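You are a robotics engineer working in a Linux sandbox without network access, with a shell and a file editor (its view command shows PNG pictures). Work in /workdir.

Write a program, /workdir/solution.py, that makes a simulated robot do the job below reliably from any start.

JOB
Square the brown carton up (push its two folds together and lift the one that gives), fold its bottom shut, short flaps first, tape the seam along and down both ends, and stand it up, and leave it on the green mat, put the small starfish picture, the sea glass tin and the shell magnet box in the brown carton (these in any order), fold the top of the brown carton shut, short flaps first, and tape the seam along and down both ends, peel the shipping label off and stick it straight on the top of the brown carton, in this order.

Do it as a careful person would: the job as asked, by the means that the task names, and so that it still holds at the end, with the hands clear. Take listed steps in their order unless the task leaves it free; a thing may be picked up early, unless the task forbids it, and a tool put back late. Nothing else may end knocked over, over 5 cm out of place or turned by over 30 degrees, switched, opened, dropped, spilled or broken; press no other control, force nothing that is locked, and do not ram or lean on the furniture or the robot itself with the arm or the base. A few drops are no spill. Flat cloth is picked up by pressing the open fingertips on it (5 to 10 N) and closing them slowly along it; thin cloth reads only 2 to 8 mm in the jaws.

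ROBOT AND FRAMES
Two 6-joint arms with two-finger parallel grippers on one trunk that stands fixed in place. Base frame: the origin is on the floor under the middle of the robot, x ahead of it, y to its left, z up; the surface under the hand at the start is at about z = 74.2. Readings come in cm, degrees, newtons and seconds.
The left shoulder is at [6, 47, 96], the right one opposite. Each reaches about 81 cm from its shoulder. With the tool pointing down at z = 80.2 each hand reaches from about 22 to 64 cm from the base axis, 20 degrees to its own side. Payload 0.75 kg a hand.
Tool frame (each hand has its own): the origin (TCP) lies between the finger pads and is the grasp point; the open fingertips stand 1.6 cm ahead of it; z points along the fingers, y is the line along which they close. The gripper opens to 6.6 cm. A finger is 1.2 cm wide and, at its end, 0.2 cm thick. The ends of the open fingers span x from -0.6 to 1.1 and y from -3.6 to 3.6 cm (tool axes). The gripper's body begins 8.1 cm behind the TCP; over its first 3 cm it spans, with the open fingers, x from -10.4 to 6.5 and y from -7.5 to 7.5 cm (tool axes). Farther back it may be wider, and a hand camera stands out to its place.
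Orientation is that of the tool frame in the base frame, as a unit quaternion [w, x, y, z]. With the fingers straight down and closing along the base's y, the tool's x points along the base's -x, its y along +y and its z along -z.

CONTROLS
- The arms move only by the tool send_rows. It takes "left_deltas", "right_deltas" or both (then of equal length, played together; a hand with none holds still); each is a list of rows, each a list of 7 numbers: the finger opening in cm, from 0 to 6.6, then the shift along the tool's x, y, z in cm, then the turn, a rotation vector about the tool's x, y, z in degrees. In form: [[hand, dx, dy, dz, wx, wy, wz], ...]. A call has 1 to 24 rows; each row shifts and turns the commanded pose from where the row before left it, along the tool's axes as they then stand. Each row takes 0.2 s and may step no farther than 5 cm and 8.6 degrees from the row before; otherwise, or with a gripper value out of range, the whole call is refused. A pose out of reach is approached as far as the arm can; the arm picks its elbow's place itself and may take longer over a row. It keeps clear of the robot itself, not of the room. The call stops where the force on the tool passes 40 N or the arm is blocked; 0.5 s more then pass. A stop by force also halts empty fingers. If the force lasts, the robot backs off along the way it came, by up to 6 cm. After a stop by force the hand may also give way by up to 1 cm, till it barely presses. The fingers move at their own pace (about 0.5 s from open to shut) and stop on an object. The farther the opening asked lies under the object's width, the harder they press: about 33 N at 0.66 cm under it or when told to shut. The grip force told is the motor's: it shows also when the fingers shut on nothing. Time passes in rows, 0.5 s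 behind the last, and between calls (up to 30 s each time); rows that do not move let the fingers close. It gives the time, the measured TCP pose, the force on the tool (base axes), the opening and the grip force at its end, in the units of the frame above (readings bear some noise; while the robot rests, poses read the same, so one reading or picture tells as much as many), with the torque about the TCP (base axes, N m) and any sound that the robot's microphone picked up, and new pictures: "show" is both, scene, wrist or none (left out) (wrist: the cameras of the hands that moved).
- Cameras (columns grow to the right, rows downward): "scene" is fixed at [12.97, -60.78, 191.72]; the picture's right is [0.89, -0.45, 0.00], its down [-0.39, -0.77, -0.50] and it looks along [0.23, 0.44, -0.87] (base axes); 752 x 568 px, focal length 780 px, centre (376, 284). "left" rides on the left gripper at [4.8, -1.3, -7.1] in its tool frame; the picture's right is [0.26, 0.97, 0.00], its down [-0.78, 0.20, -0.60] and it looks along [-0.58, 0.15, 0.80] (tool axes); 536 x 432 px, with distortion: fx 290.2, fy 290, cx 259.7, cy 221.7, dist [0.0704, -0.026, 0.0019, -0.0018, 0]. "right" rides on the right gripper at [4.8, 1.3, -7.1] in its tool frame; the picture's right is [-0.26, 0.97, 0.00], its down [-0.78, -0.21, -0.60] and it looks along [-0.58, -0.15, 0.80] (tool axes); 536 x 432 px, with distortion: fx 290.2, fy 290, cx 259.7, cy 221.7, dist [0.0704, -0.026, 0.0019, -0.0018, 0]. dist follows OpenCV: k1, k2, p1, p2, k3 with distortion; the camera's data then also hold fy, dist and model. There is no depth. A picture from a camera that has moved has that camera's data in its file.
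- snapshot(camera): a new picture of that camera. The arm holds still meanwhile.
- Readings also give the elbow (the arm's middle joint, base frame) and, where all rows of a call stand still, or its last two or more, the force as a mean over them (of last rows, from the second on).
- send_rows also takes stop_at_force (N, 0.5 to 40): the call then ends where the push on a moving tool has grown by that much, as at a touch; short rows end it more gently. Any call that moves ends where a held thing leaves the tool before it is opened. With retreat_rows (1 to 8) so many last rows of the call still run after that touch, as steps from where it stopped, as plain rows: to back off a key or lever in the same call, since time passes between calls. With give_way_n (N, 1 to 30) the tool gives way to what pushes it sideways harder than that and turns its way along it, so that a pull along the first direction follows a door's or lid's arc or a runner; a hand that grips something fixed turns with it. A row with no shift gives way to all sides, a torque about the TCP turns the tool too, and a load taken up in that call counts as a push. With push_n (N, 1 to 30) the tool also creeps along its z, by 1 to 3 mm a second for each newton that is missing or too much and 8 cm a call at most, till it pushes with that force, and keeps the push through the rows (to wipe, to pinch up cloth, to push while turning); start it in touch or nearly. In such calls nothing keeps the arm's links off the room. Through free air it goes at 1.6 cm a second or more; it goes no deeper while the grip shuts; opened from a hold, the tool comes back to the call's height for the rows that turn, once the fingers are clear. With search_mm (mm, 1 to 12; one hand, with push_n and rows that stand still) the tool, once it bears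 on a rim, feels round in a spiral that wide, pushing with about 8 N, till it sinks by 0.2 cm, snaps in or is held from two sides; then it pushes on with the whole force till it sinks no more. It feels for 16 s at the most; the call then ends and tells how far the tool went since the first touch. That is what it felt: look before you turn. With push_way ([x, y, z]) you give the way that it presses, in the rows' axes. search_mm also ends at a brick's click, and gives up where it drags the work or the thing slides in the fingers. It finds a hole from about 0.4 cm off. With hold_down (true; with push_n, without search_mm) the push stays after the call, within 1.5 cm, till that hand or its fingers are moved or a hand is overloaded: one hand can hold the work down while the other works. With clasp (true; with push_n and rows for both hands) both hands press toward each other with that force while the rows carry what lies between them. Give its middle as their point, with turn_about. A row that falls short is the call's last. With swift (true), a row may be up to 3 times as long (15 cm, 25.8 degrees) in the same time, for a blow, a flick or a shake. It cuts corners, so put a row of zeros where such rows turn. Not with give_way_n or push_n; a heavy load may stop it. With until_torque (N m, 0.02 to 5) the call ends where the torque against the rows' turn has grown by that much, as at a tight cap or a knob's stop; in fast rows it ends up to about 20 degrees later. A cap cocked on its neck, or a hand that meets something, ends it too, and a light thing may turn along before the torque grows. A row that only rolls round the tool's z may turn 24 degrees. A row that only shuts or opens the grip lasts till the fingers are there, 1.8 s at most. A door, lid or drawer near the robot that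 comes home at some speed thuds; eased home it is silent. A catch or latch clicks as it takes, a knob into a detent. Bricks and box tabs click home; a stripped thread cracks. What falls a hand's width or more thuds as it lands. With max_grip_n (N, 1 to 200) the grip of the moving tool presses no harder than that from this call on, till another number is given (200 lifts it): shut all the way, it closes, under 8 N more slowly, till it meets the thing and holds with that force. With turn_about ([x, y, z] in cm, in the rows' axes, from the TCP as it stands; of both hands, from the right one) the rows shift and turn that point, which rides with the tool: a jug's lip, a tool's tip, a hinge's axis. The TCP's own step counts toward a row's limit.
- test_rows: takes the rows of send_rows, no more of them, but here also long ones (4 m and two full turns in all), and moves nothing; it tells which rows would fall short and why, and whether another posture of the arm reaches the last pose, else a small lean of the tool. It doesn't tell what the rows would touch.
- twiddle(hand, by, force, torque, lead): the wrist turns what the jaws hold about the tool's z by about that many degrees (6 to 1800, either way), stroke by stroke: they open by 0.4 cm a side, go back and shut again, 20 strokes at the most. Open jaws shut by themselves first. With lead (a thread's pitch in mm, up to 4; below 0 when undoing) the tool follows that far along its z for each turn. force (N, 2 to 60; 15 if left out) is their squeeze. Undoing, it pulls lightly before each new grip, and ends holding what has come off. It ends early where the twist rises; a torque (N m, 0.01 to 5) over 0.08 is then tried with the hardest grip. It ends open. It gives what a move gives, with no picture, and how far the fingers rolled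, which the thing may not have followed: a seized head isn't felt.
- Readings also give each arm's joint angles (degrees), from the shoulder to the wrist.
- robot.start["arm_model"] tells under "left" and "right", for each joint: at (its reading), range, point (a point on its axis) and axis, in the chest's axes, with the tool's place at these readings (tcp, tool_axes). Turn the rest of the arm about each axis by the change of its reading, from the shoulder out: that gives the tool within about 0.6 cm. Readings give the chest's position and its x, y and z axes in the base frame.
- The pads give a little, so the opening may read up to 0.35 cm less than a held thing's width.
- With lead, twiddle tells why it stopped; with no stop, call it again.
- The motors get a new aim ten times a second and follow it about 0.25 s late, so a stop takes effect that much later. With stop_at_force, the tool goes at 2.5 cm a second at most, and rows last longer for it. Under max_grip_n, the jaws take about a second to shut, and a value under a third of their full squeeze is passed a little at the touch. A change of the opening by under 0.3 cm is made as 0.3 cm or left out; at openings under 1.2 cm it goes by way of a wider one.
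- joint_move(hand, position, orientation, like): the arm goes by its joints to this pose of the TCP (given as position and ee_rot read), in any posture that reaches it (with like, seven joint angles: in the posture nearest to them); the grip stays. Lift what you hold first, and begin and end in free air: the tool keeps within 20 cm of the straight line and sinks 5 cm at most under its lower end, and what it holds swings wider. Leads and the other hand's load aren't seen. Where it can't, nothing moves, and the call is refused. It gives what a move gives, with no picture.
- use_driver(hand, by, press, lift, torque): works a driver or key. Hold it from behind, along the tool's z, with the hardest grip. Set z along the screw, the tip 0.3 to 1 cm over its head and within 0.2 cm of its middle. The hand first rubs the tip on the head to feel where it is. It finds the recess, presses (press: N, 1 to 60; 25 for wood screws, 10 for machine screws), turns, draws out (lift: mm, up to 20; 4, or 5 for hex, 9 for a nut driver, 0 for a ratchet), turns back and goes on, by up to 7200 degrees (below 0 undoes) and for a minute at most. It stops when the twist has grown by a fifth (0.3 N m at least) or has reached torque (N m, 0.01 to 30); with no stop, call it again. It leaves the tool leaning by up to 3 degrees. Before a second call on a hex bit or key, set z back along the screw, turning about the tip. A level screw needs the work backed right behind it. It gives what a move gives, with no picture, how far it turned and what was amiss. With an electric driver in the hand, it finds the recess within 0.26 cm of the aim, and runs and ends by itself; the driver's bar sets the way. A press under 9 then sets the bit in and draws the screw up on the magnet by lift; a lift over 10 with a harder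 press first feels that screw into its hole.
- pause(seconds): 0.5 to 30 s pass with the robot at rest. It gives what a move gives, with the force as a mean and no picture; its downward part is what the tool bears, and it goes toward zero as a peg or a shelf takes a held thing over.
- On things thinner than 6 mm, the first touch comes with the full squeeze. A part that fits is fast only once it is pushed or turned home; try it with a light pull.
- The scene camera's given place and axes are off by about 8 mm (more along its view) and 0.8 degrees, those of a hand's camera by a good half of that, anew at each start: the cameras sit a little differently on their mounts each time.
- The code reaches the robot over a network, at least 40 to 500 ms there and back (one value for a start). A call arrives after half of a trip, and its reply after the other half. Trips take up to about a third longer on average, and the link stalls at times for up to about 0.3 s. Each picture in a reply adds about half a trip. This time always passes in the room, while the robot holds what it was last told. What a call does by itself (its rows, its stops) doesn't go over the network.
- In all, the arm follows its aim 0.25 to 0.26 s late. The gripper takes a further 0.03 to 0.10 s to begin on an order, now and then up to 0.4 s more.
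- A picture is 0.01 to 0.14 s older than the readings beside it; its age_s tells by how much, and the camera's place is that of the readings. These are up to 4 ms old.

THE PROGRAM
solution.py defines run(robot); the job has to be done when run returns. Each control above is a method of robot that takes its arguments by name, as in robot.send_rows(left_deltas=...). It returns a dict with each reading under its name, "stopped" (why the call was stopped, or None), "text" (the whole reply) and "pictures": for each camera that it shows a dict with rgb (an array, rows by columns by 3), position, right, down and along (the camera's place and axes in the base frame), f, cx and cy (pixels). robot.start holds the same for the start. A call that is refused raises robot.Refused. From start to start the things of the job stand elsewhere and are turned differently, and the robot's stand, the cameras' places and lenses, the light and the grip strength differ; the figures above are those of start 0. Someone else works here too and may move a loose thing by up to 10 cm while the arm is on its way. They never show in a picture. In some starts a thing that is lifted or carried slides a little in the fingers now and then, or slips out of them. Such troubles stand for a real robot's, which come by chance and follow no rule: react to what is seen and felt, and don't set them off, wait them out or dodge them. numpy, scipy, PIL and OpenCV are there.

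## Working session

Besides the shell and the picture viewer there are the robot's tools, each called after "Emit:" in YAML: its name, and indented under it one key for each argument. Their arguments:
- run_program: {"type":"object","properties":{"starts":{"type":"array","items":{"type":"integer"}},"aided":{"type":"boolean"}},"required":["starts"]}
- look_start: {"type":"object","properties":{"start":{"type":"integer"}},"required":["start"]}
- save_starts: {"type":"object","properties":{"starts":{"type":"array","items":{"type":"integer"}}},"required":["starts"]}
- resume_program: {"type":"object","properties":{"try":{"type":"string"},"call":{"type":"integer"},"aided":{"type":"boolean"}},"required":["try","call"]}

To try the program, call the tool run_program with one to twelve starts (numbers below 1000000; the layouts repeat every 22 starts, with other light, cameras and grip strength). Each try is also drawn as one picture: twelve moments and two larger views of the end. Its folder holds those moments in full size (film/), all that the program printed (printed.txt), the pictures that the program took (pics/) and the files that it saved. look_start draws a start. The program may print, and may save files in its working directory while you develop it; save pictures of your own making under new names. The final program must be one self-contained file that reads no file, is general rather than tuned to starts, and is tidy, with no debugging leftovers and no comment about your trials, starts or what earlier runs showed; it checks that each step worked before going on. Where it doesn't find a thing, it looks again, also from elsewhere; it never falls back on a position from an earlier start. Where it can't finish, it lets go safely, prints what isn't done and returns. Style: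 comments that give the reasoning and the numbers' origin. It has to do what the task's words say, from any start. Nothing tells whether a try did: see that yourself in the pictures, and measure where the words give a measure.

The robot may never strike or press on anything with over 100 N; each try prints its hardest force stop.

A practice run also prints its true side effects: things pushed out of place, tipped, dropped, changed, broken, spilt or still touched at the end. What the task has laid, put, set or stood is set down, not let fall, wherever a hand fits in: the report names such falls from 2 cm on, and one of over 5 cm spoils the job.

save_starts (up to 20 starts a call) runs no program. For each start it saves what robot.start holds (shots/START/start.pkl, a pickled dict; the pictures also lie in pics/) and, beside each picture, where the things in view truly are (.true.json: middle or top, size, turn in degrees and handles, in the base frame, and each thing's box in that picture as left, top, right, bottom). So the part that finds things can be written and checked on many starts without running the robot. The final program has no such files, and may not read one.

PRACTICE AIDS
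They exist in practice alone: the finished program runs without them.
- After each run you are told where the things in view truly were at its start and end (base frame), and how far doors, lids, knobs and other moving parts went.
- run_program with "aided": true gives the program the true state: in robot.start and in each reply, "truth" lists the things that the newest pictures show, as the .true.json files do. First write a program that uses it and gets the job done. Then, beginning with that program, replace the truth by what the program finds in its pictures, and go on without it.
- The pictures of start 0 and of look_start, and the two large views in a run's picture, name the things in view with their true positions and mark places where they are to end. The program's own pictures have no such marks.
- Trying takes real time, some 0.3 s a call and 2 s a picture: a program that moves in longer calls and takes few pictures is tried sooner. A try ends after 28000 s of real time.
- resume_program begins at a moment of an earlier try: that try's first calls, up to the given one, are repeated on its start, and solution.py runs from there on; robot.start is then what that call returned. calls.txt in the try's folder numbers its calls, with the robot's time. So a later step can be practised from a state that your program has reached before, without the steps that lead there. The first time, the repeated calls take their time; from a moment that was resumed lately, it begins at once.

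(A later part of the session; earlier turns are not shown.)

View /workdir/tmp/m.png

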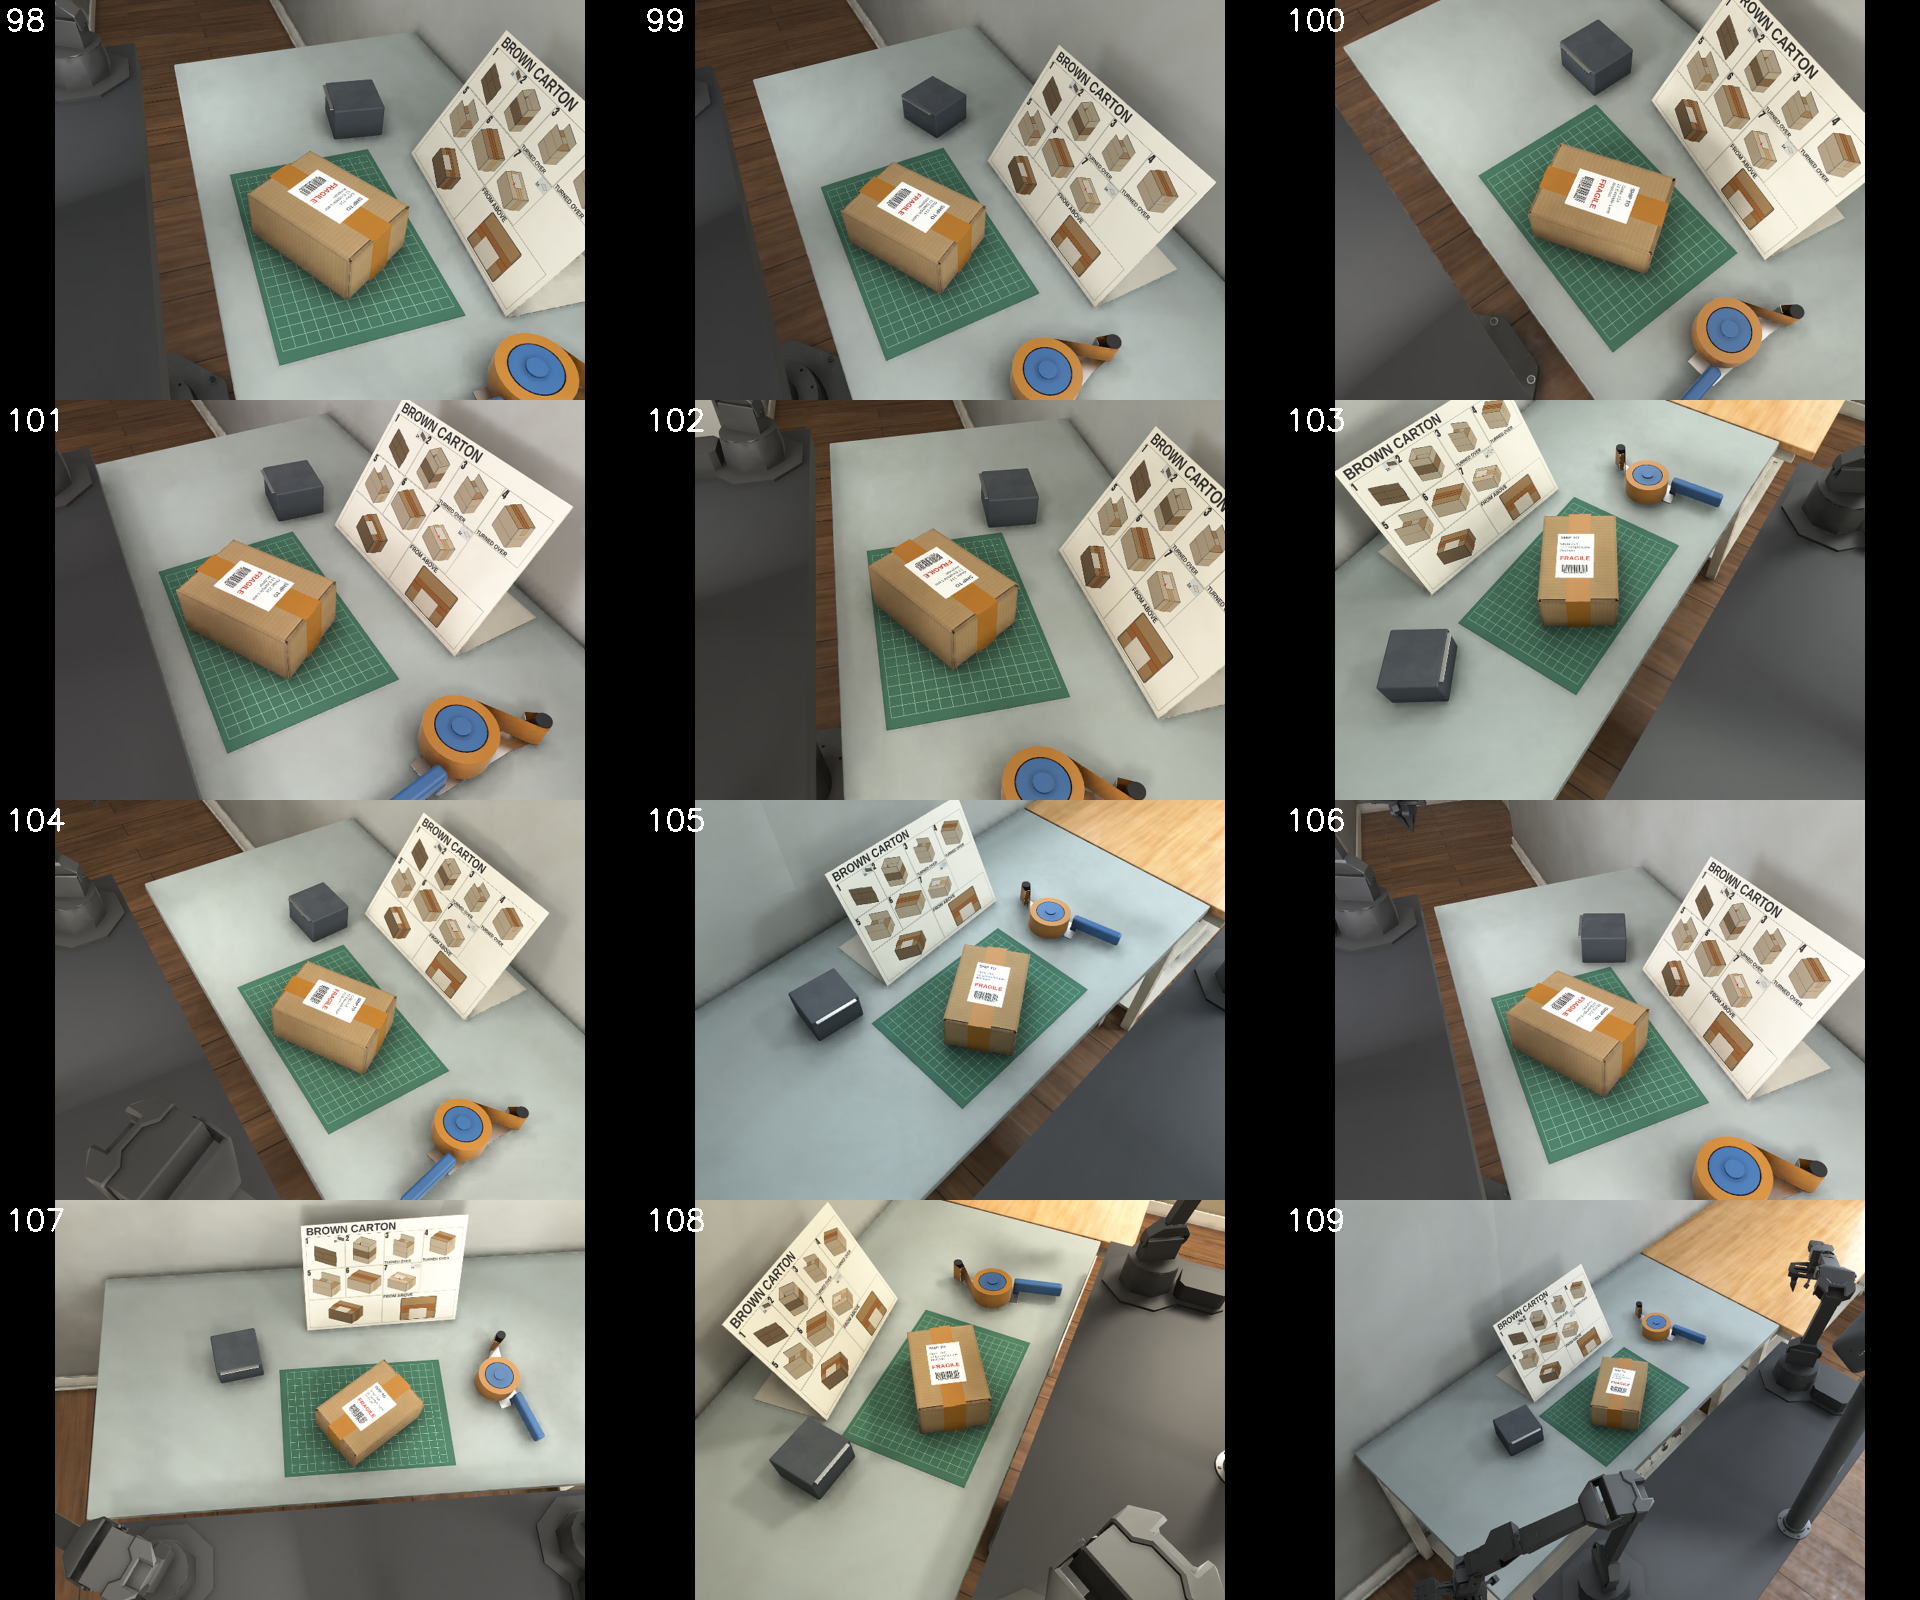

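View /workdir/tmp/c0.png

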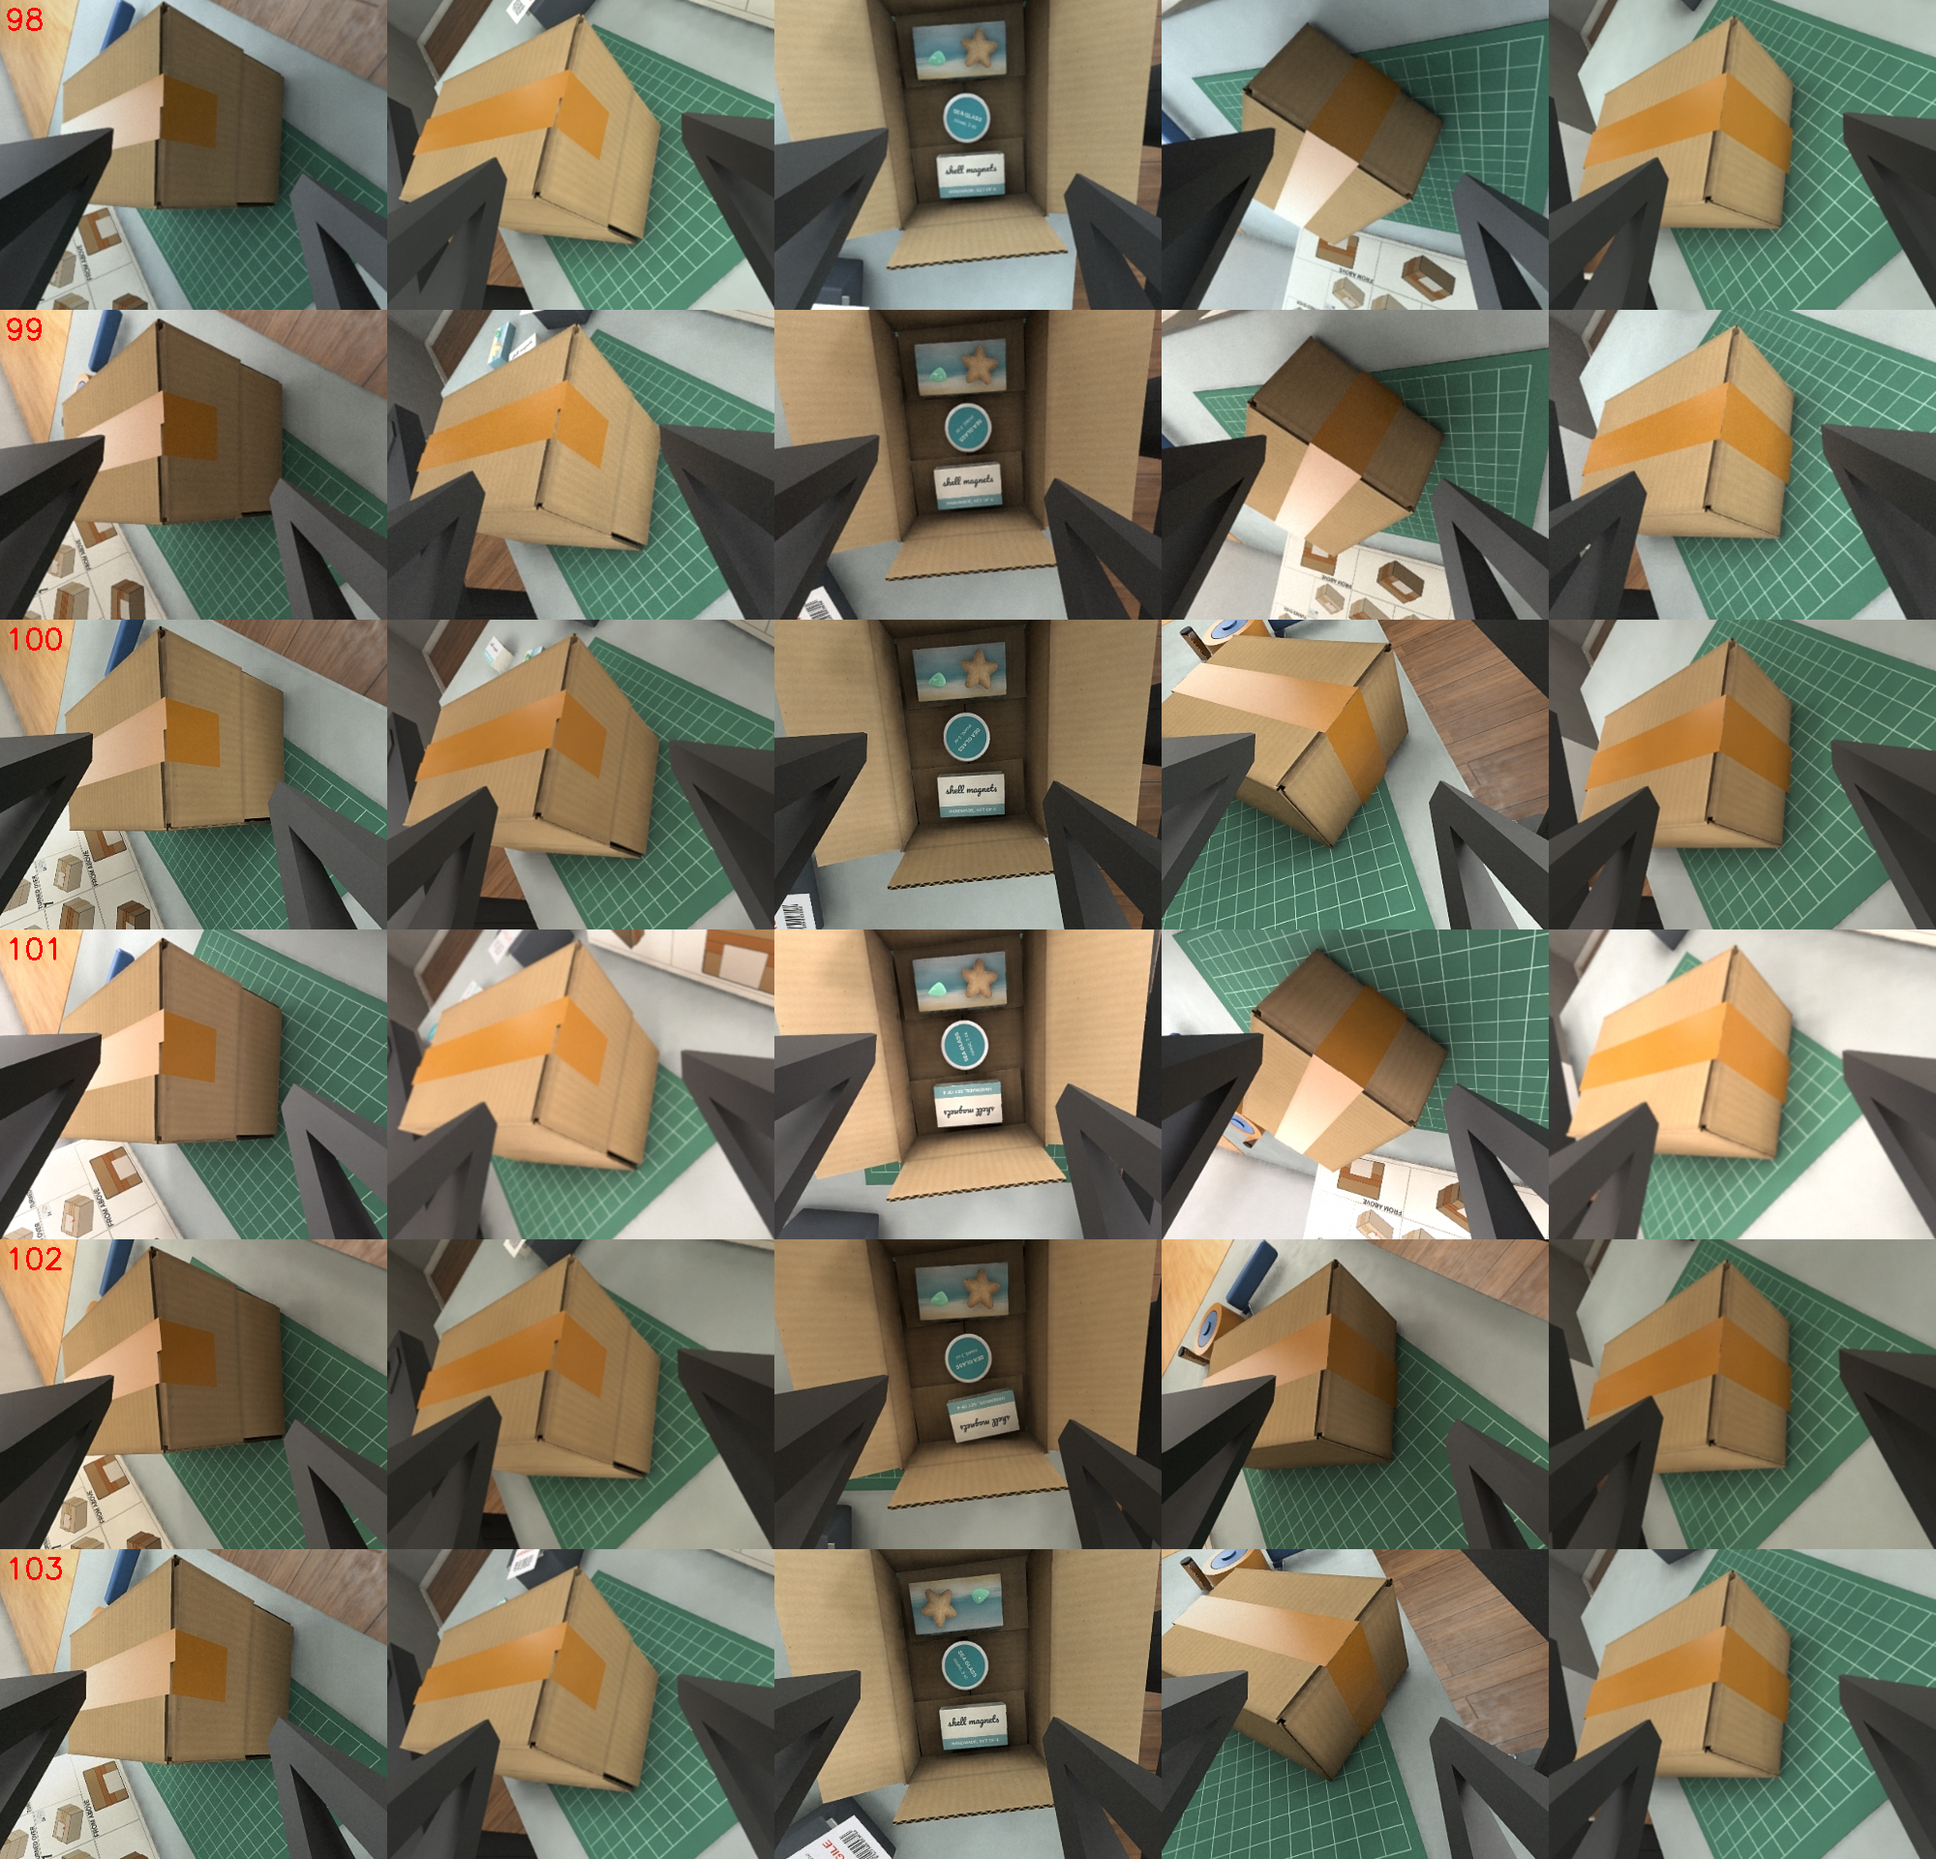

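View /workdir/tmp/c1.png

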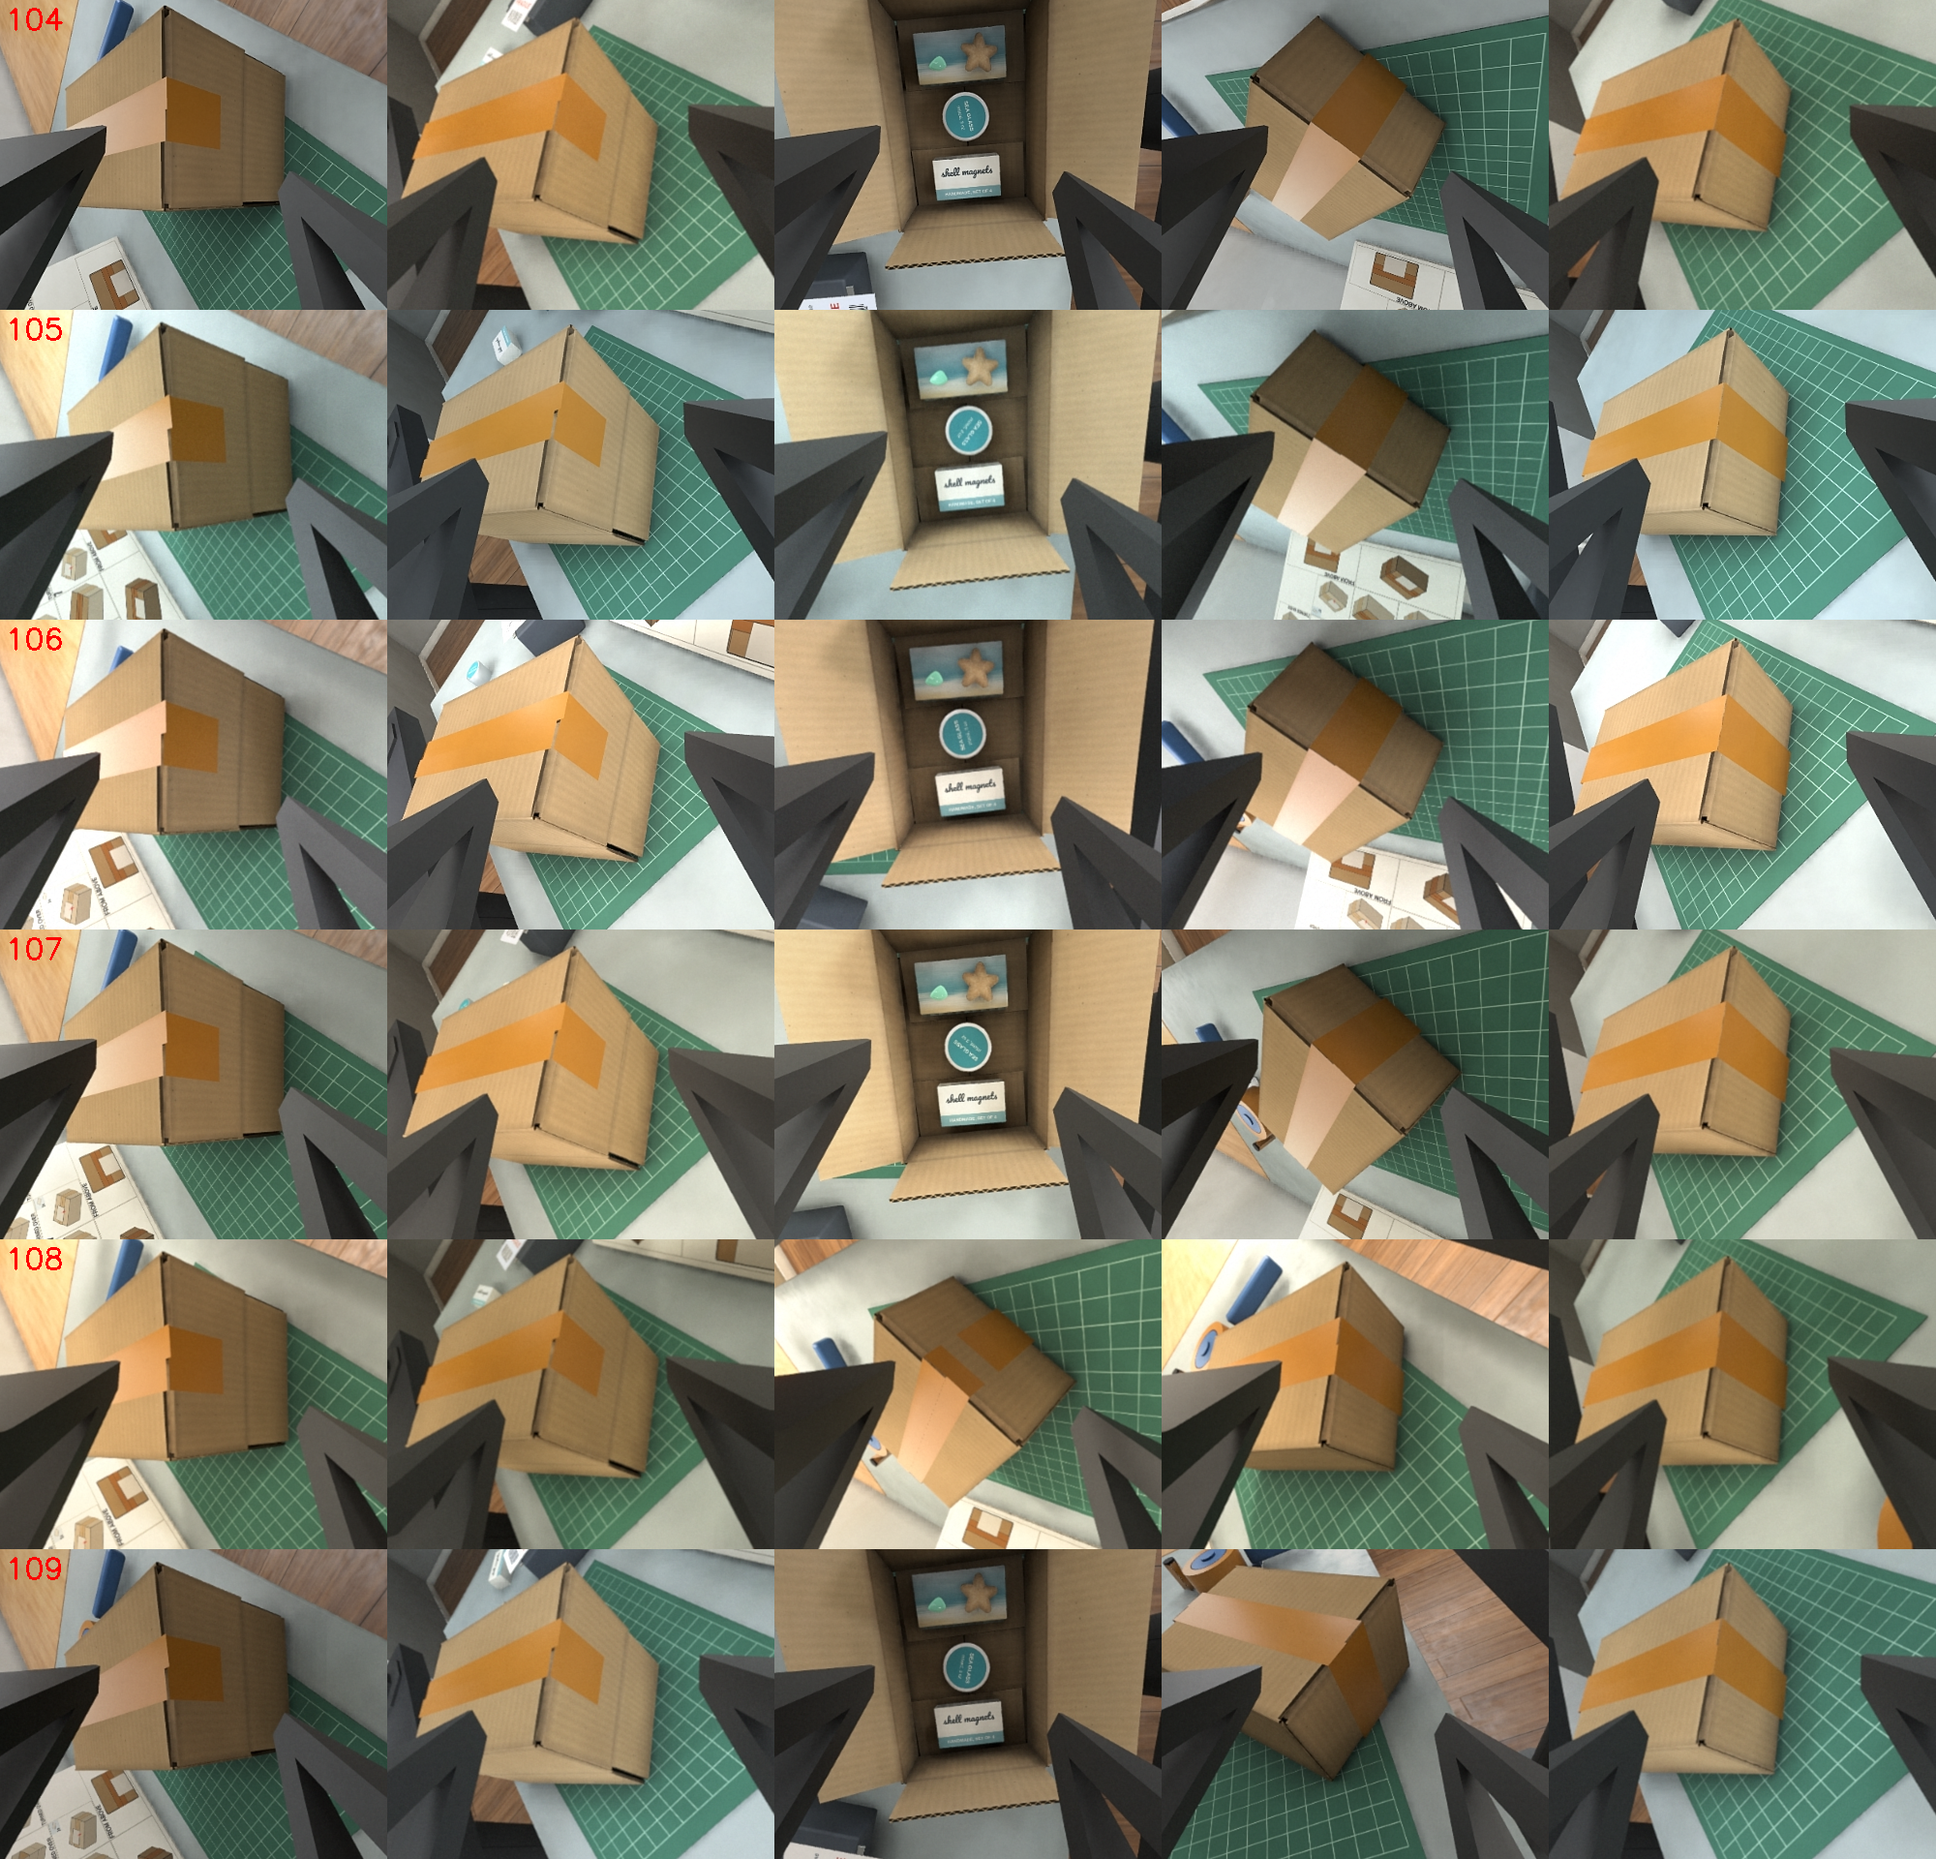

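```bash
cd /workdir && ls runs/087_start108; head -3 runs/087_start108/calls.txt | cut -c1-300; for d in runs/087_*; do echo $d $(grep -c "left the tool" $d/calls.txt) $(grep -c "thud" $d/calls.txt) $(grep -c "blocked" $d/calls.txt) $(grep -c "snap" $d/calls.txt); done; grep -n "blocked" runs/087_start103/calls.txt | cut -c1-300; ls runs/087_start108/pics | grep png | tr '\n' ' ' | sed 's/.png//g'
```

```text
calls.txt
film
film.png
pics
printed.txt
solution.py
1 1.1 s joint_move
2 2.0 s joint_move
3 5.5 s send_rows
runs/087_start100 0 0 0 93
runs/087_start101 0 0 0 92
runs/087_start102 0 0 0 90
runs/087_start103 0 0 0 98
runs/087_start104 0 0 0 88
runs/087_start105 0 0 0 93
runs/087_start106 0 0 0 91
runs/087_start107 0 0 0 98
runs/087_start108 0 0 0 103
runs/087_start109 0 0 0 92
runs/087_start98 0 0 0 93
runs/087_start99 0 0 0 94
000_left 000_right 000_scene 009_scene 017_left 025_left 031_left 037_left 044_left 055_right 062_right 067_right 073_right 078_right 084_scene 086_scene 089_left 093_left 097_scene 1000_scene 1008_scene 100_right 1019_left 1027_left 1037_scene 1086_scene 1088_scene 1091_right 1119_right 111_scene 120_scene 126_scene 160_scene 169_scene 184_scene 189_left 195_left 200_left 206_left 210_right 219_right 225_right 230_right 236_scene 243_scene 264_scene 272_scene 280_right 283_right 308_right 317_right 334_right 342_right 345_scene 379_scene 408_right 423_right 430_scene 433_left 437_right 446_scene 454_scene 461_scene 469_scene 477_scene 510_scene 519_scene 539_scene 544_left 548_left 564_scene 577_left 581_left 585_left 602_scene 617_left 623_left 627_left 642_scene 657_left 668_scene 691_scene 699_scene 713_right 733_right 740_right 743_scene 776_scene 815_right 828_right 835_scene 839_left 847_scene 856_scene 863_scene 870_scene 881_right 899_right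 906_right 909_scene 942_scene 964_right 976_right 984_scene 987_left 991_right 
```

```bash
cd /workdir && ls runs/087_start103/pics | grep png | sed 's/.png//g' | sort -n | tr '\n' ' '; echo; ls runs/087_start104/pics | grep png | sed 's/.png//g' | sort -n | tr '\n' ' '; echo; cat runs/087_start103/printed.txt; cat runs/087_start108/pics/657_left.json | head -c 600; cat src/h_close.py
```

```text
000_left 000_right 000_scene 009_scene 016_left 022_left 027_left 034_left 043_left 049_right 057_right 064_right 069_right 077_right 084_scene 086_scene 089_left 093_scene 096_right 107_scene 116_scene 124_scene 155_scene 161_scene 177_scene 181_left 188_left 194_left 197_left 205_right 209_right 215_right 221_right 227_scene 236_scene 260_scene 269_scene 277_right 280_right 303_right 313_right 332_right 368_scene 375_scene 382_scene 393_right 422_right 431_right 448_right 455_right 458_scene 488_scene 517_right 532_right 540_scene 543_left 547_right 556_scene 564_scene 575_scene 597_scene 606_scene 628_scene 634_left 637_left 653_scene 668_left 672_left 676_left 680_left 684_left 690_left 694_left 713_scene 726_left 733_left 739_left 756_scene 771_left 782_scene 804_scene 812_scene 828_right 845_right 852_right 855_scene 887_scene 909_right 922_right 930_scene 933_left 937_right 946_scene 954_scene 962_left 970_left 978_scene 1026_scene 1028_scene 1031_right 1056_right 
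000_left 000_right 000_scene 009_scene 015_left 021_left 027_left 033_left 040_left 047_left 055_right 062_right 071_right 076_right 082_right 087_scene 089_scene 092_left 096_scene 099_right 110_scene 119_scene 126_scene 156_scene 164_scene 178_scene 183_left 190_left 197_left 203_left 213_right 220_right 224_right 229_right 235_scene 244_scene 265_scene 272_scene 281_right 284_right 312_right 321_right 337_right 345_right 348_scene 383_scene 411_right 427_right 435_scene 438_left 442_right 450_scene 458_scene 464_scene 483_scene 492_scene 512_scene 518_left 521_left 538_scene 551_left 555_left 561_left 577_scene 590_left 595_left 601_left 620_scene 635_left 646_scene 666_scene 674_scene 689_right 705_right 712_right 715_scene 748_scene 774_right 788_right 796_scene 800_left 805_right 813_scene 821_scene 829_left 837_left 841_scene 894_scene 896_scene 899_right 924_right 
Trouble on the way to fold and tape its bottom: the arm was stopped: stopped in row 2 (right hand): the arm was blocked; the commanded pose is now the measured one.
The parcel is packed, taped and labelled.
{"position": [38.0, 1.8, 111.89], "right": [-0.9997, 0.0235, 0.0066], "down": [0.0243, 0.9679, 0.2503], "along": [-0.0005, 0.2504, -0.9681], "f": 290.2, "cx": 259.7, "cy": 221.7, "fy": 290.0, "dist": [0.0704, -0.026, 0.0019, -0.0018, 0], "model": "radial", "age_s": 0.032}# ----------------------------------------------------------------------------
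# Folding an end of the carton shut.  Poses are in the frame of the rim:
# x along the seam, toward the right arm's end, and z up.
# ----------------------------------------------------------------------------
class Folding(Squaring):
    def bending_pose(self, carton, hinge, along, way, angle, gap, lean):
        """One fingertip on a flap that is bent this way by this angle, with the other so far before it."""
        radius, tilt = np.interp(angle, (40, 90), (6.1, 4.5)), np.interp(angle, (0, 40, 70, 110), (3, 8, 20, 12))
        tip = hinge - 0.4 * Z + radius * (Z * cos(angle) + way * sin(angle)) + 0.3 * (Z * sin(angle) - way * cos(angle))
        # Leaning along the crease, the hand's body stays clear of the other flaps.
        R = axes(pointing(way, tilt, along)[:, 2] - along * np.tan(np.radians(lean)), x=along)
        return carton.rim @ tip_at(tip + gap / 2 * (way * cos(tilt) + Z * sin(tilt)), R)

    def short_flap_pose(self, carton, arm, angle, gap=0.0):
        along = vec(cos(carton.skew), sin(carton.skew), 0) * arm.side
        # The near camera has to dip in between the long flaps before the hand leans to lift the far one over them.
        lean = np.interp(angle, (105, 140), (10, 21))
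        hinge = -arm.side * HALF_LONG * X - 2.3 * along
        return self.bending_pose(carton, hinge, along, np.cross(along, Z), angle, gap, lean)

    def from_both_sides(self, force):
        """A force of the left hand, in the carton's axes, and its mirror image for the right hand."""
        return {arm: self.carton.frame[:3, :3] @ (vec(arm.side, arm.side, 1) * force) for arm in self.arms}

    def pinch_and_bend(self, pose_for, way, goal):
        """Pinch two opposite flaps, pull the carton square and to the goal by them, and bend them to 75 degrees."""
        def paths_for(carton):
            states = [(0, CARD), (11, 0.7), (22, 1), (32, 1.4), (42, 1.7), (46, 3.2), (60, 3.2), (75, 3.2)]
            pinch = {arm: pose_for(carton, arm, 0, CARD) for arm in self.arms}
            return {arm: [shifted(pinch[arm], 4.5 * Z), pinch[arm]] + [pose_for(goal, arm, *state) for state in states]
                    for arm in self.arms}

        paths = self.reach_for_carton(paths_for, 4.5)
        self.go({arm: path[1] for arm, path in paths.items()}, 1)
        self.settle(*self.arms)
        self.set_grip(0, *self.arms, max_grip_n=8)
        self.go({arm: path[2] for arm, path in paths.items()}, 1, 2)
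        self.carton = goal
        # The hands stay upright, so the fingers have to part as the flaps lean over between them.
        for grip, part, ahead, down in ((0, np.s_[3:5], 3, 1), (1.4, np.s_[5:7], 4, 2), (3.2, np.s_[7:], 1, 5)):
            self.left.grip = self.right.grip = grip
            self.go({arm: path[part] for arm, path in paths.items()}, 0.6,
                    push=self.from_both_sides(way * ahead - Z * down))

    def crease(self, pose_for, way, most):
        """Bend two flaps on from about 75 degrees and let them go: they spring back by about 55 degrees."""
        def bend(angles, step, force):
            self.go({arm: [pose_for(self.carton, arm, angle) for angle in angles] for arm in self.arms}, step,
                    push=self.from_both_sides(force))

        self.left.grip = self.right.grip = 0
        bend((85, 95), 0.6, -5 * Z)
        bend(np.linspace(95, most, 6)[1:], 0.5, 6.5 * (way * cos(most) - Z * sin(most)))
        self.settle(*self.arms, within=1.2)
        self.take(self.robot.pause(seconds=15))  # a crease gives way slowly
        bend(np.linspace(most, most - 105, 11)[1:], 1, 0 * Z)
        self.go({arm: shifted(arm.aim, out) for arm, out in self.from_both_sides(4.5 * Z - 1.5 * way).items()})

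    def fold_short_flaps(self):
        """The long flaps would jam on short ones that do not rest near 90; there, these also keep the carton square."""
        def paths_for(carton):
            angles = np.linspace(min(*carton.flaps[:2], 60) - 20, 80, 8)
            paths = {arm: [self.short_flap_pose(carton, arm, angle) for angle in angles] for arm in self.arms}
            return {arm: [shifted(path[0], 4.5 * Z)] + path for arm, path in paths.items()}

        if max(self.carton.flaps[:2]) < 30:
            goal = self.taping_place(self.carton.stance).but(flaps=(40, 40, *self.carton.flaps[2:]))
            self.pinch_and_bend(self.short_flap_pose, X, goal)
        else:
            self.go({arm: path[1:] for arm, path in self.reach_for_carton(paths_for, 0).items()}, 0.7)
        self.crease(self.short_flap_pose, X, 146)
        self.carton = self.carton.but(flaps=(85, 85, *self.carton.flaps[2:]))

    def long_flap_pose(self, carton, arm, angle):
        inward = -arm.side * Y
        back = np.interp(angle, (-75, -15), (2.5, 0.5))  # the edge of a spread flap rides on the finger's shank
        up, out = Z * cos(angle) + inward * sin(angle), Z * sin(angle) - inward * cos(angle)
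        tip = -inward * HALF_SHORT + 5.5 * up + back * out
        # Each arm comes aslant from its own end.  Flatter fingers would lift the carton by its spread flaps.
        slant, least = (60, 45) if arm is self.left else (30, 27)
        tilt = np.interp(angle, (-20, 20, 90), (least, 45, 40))
        return carton.rim @ tip_at(tip, pointing(rot(Z, slant) @ inward, tilt, -arm.side * Z))

    def fold_long_flaps(self):
        """Both at once, so that the pushes cancel.  False if they jam on a short flap."""
        def paths_for(carton):
            first = min(carton.flaps[2:])
            angles = np.maximum((first, first * 0.67 + 7, first * 0.33 + 14, 22, 35, 50, 65, 78, 90), first - 5)
            paths = {arm: [self.long_flap_pose(carton, arm, angle) for angle in angles] for arm in self.arms}
            return {arm: [shifted(path[0], 3.5 * arm.side * carton.frame[:3, 1])] + path for arm, path in paths.items()}

        paths = self.reach_for_carton(paths_for, 0)
        for part in (np.s_[1:3], np.s_[3:6]):
            self.go({arm: path[part] for arm, path in paths.items()}, 0.5, push=self.from_both_sides((0, -4, -1.5)))
        for force in (4, 4, 7, 7, 10, 10, 13, 13, None):
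            if (self.right.lag() - self.left.lag()) @ self.carton.frame[:3, 1] < 1.2:
                break
            if force is None:
                self.go({arm: path[4::-1] for arm, path in paths.items()}, 1, push=self.from_both_sides((0, 0, 0)))
                return False
            self.press(self.from_both_sides((0, -force, -0.3 * force)), 20)
        self.go({arm: path[6:] for arm, path in paths.items()}, 0.5, push=self.from_both_sides((0, 0, -5)))
        self.carton = self.carton.but(flaps=(90,) * 4)
        return True

    def fold_shut(self):
        """Ends with the left hand holding both long flaps down, one fingertip on each."""
        left, right = self.arms
        if min(self.carton.flaps) > 25:  # folded once already, and perhaps pushed away since
            self.slide_carton(self.taping_place(self.carton.stance).but(flaps=self.carton.flaps), 3)
        for _ in range(3):
            if max(self.carton.flaps[2:]) < 25:
                self.fold_short_flaps()
            if self.fold_long_flaps():
                break
        else:
            raise Trouble("the flaps jam")
        self.press({right: -7 * Z})
        self.find_carton()
        rim = self.carton.rim
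        self.go({left: shifted(left.aim, rim[:3, :3] @ vec(0, 3, 9))}, 1.5, push={left: 0 * Z})
        # Its flap has sprung up to 40 degrees; the outer fingertip takes it down again.
        path = [rim @ tip_at(vec(-7.5, y, z), pointing(X, 45, -Z))
                for y, z in ((1.2, 8), (1.2, 3), (0.3, 1.5), (0, 0.4))]
        left.grip = 6.6
        self.go({left: path[0]})
        self.settle(left)
        self.go({left: path[1]}, 0.7)
        # 20 N, at a friction of 0.3, keep the carton from sliding under the roller and the tape's pull.
        self.go({left: path[2:]}, 0.4, push={left: -20 * Z})
        self.go({right: shifted(right.aim, rim[:3, :3] @ vec(0, -4, 5))}, 1.5, push={right: 0 * Z})
```

```bash
cd /workdir && sed -n 310,372p runs/087_start103/calls.txt | awk '{printf "%s:%s:%s ",$1,$2,substr($4,1,4)}'; echo; for n in 313_right 332_right 431_right 448_right; do cut -c1-160 runs/087_start103/pics/$n.json; echo; done; python3 - <<'E'
import cv2,numpy as np
P='/workdir/runs/087_start103/pics/'
ims=[cv2.resize(cv2.imread(P+n+'.png'),(536,432)) for n in ('269_scene','313_right','332_right','368_scene','393_right')]+[cv2.imread('/workdir/runs/087_start108/pics/657_left.png')]
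cv2.imwrite('/workdir/tmp/m.png',np.vstack([np.hstack(ims[:3]),np.hstack(ims[3:])]))
E
```

```text
310:702.9:send 311:704.1:send 312:705.3:send 313:706.4:send 314:711.5:send 315:712.8:send 316:714.6:send 317:717.8:send 318:719.5:join 319:723.3:send 320:728.5:send 321:730.3:send 322:731.5:paus 323:731.8:snap 324:740.0:send 325:742.2:send 326:747.5:send 327:748.7:send 328:749.8:send 329:751.1:paus 330:751.3:snap 331:752.8:send 332:755.2:send 333:756.5:send 334:759.5:send 335:761.3:send 336:762.5:paus 337:762.8:snap 338:765.6:send 339:767.4:send 340:768.6:send 341:769.8:send 342:770.9:send 343:773.3:send 344:775.6:send 345:777.5:send 346:780.5:send 347:781.8:paus 348:782.0:snap 349:787.9:send 350:789.1:send 351:790.3:send 352:791.4:send 353:792.4:send 354:793.5:send 355:794.7:send 356:795.9:send 357:796.9:send 358:797.8:send 359:798.8:send 360:799.7:send 361:800.7:send 362:801.7:send 363:802.6:send 364:803.6:send 365:804.5:send 366:805.5:send 367:806.5:send 368:807.6:send 369:808.8:send 370:810.4:send 371:813.1:send 372:814.7:send 
{"position": [42.96, -56.61, 96.19], "right": [-0.3641, -0.7019, -0.6121], "down": [-0.9311, 0.2609, 0.2549], "along": [-0.0191, 0.6628, -0.7486], "f": 290.2, "

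{"position": [45.99, -55.81, 82.79], "right": [-0.4086, -0.4227, -0.8089], "down": [-0.7945, -0.2716, 0.5432], "along": [-0.4494, 0.8645, -0.2249], "f": 290.2, 

{"position": [42.38, -56.6, 96.11], "right": [-0.3662, -0.6969, -0.6168], "down": [-0.9305, 0.2638, 0.2543], "along": [-0.0144, 0.6669, -0.745], "f": 290.2, "cx

{"position": [45.68, -55.66, 82.14], "right": [-0.4178, -0.4196, -0.8059], "down": [-0.7889, -0.2723, 0.5508], "along": [-0.4505, 0.8659, -0.2173], "f": 290.2, 
```

View /workdir/tmp/m.png

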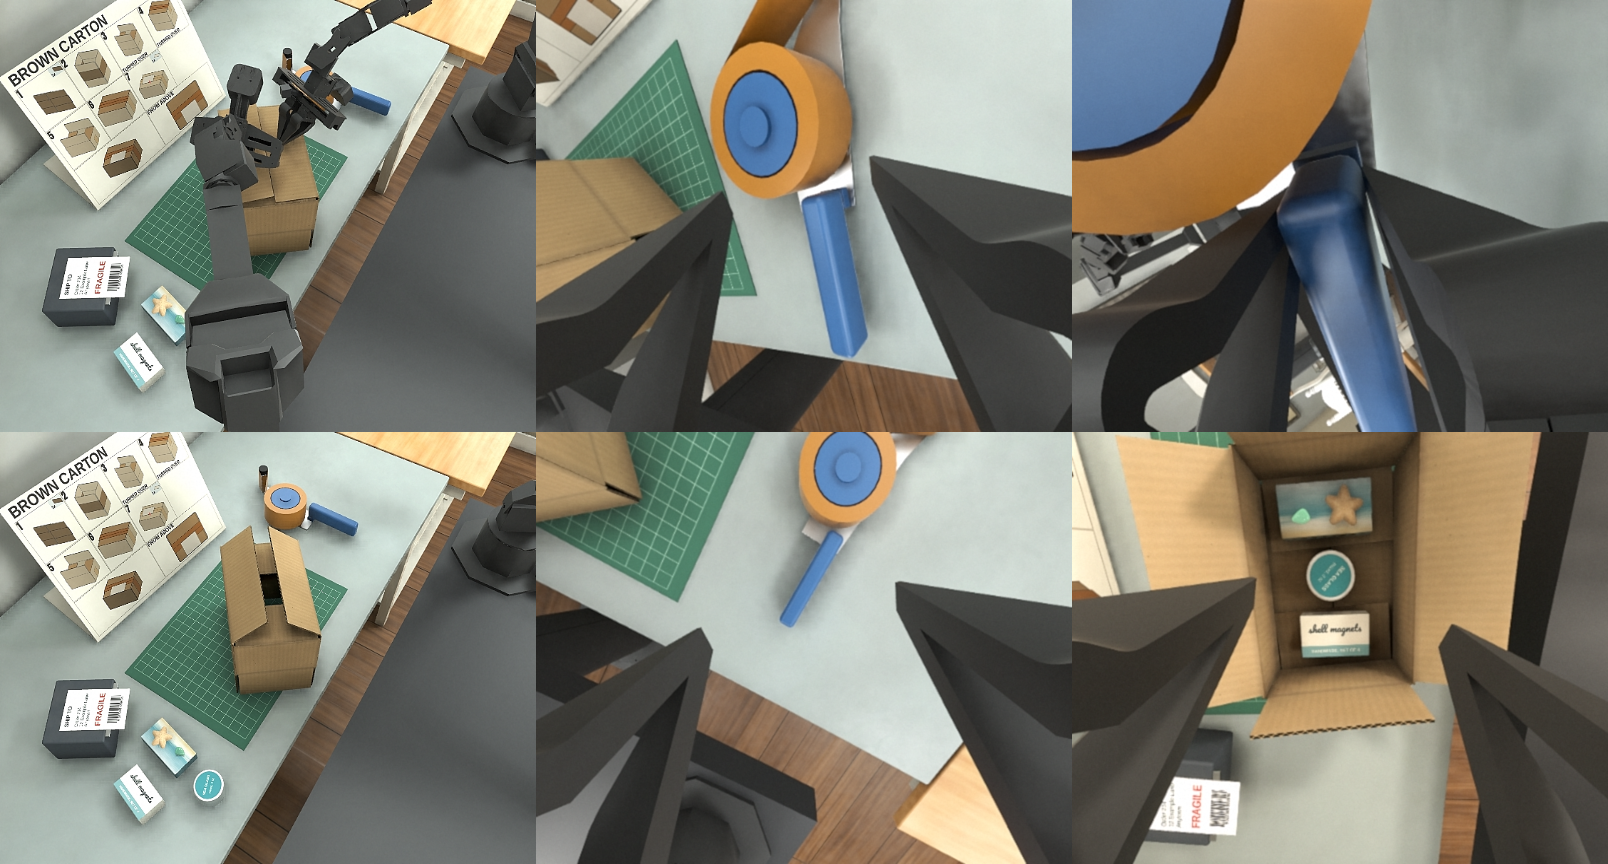

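```bash
cd /workdir && sed -n 268,323p runs/087_start103/calls.txt | awk '{printf "%s:%s:%s ",$1,$2,substr($4,1,4)}'; echo; echo;  sed -n 395,425p runs/087_start103/calls.txt | awk '{printf "%s:%s:%s ",$1,$2,substr($4,1,4)}'; echo; grep -h "blocked" runs/08[0-6]*/log.txt | cut -c1-140 | head -20; grep -l "blocked" runs/08[0-6]*/log.txt
```

```text
268:632.6:send 269:633.8:send 270:635.0:paus 271:635.3:snap 272:638.3:send 273:639.5:send 274:640.5:send 275:641.4:send 276:642.4:send 277:643.3:send 278:644.3:send 279:645.3:send 280:646.2:send 281:647.2:send 282:648.1:send 283:649.1:send 284:650.3:send 285:651.4:send 286:652.6:send 287:654.2:send 288:657.1:send 289:658.4:paus 290:658.6:snap 291:661.5:send 292:666.7:send 293:669.2:send 294:671.7:send 295:673.2:send 296:674.2:join 297:676.0:send 298:678.4:send 299:680.7:send 300:681.8:join 301:682.8:join 302:684.1:send 303:686.3:send 304:688.4:send 305:691.9:send 306:693.0:send 307:694.2:send 308:695.4:send 309:700.6:send 310:702.9:send 311:704.1:send 312:705.3:send 313:706.4:send 314:711.5:send 315:712.8:send 316:714.6:send 317:717.8:send 318:719.5:join 319:723.3:send 320:728.5:send 321:730.3:send 322:731.5:paus 323:731.8:snap 

395:851.5:send 396:852.5:send 397:853.5:send 398:855.2:send 399:858.2:send 400:859.5:paus 401:859.7:snap 402:862.6:send 403:867.9:send 404:870.2:send 405:872.6:send 406:873.8:send 407:875.0:paus 408:875.3:snap 409:877.9:send 410:879.1:paus 411:879.4:snap 412:883.7:send 413:884.9:send 414:886.7:send 415:887.8:send 416:889.0:send 417:890.2:send 418:891.3:send 419:892.5:send 420:893.7:send 421:894.6:send 422:896.0:send 423:897.0:send 424:898.9:send 425:900.1:send 
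374 STOP stopped in row 9 (right hand): the arm was blocked; the commanded pose is now the measured one
375 STOP stopped in row 7 (right hand): the arm was blocked; the commanded pose is now the measured one
376 STOP stopped in row 7 (right hand): the arm was blocked; the commanded pose is now the measured one
   back_off raised the arm was stopped: stopped in row 7 (right hand): the arm was blocked; the commanded pose is now the measured one
TROUBLE back_off put_gun_down approach travel trace play Shortfall the arm was stopped: stopped in row 7 (right hand): the arm was blocked; 
382 STOP stopped in row 7 (right hand): the arm was blocked; the commanded pose is now the measured one
383 STOP stopped in row 5 (right hand): the arm was blocked; the commanded pose is now the measured one
384 STOP stopped in row 6 (right hand): the arm was blocked; the commanded pose is now the measured one
   back_off raised the arm was stopped: stopped in row 6 (right hand): the arm was blocked; the commanded pose is now the measured one
TROUBLE back_off put_gun_down approach travel trace play Shortfall the arm was stopped: stopped in row 6 (right hand): the arm was blocked; 
389 STOP stopped in row 8 (right hand): the arm was blocked; the commanded pose is now the measured one
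390 STOP stopped in row 7 (right hand): the arm was blocked; the commanded pose is now the measured one
391 STOP stopped in row 6 (right hand): the arm was blocked; the commanded pose is now the measured one
   back_off raised the arm was stopped: stopped in row 6 (right hand): the arm was blocked; the commanded pose is now the measured one
TROUBLE back_off put_gun_down approach travel trace play Shortfall the arm was stopped: stopped in row 6 (right hand): the arm was blocked; 
223 STOP stopped (right hand): the arm was blocked (hand on the robot's body); the commanded pose is now the measured one
377 STOP stopped in row 7 (right hand): the arm was blocked; the commanded pose is now the measured one
378 STOP stopped in row 5 (right hand): the arm was blocked; the commanded pose is now the measured one
379 STOP stopped in row 6 (right hand): the arm was blocked; the commanded pose is now the measured one
   back_off raised the arm was stopped: stopped in row 6 (right hand): the arm was blocked; the commanded pose is now the measured one
runs/081_start29/log.txt
runs/081_start31/log.txt
runs/081_start37/log.txt
```

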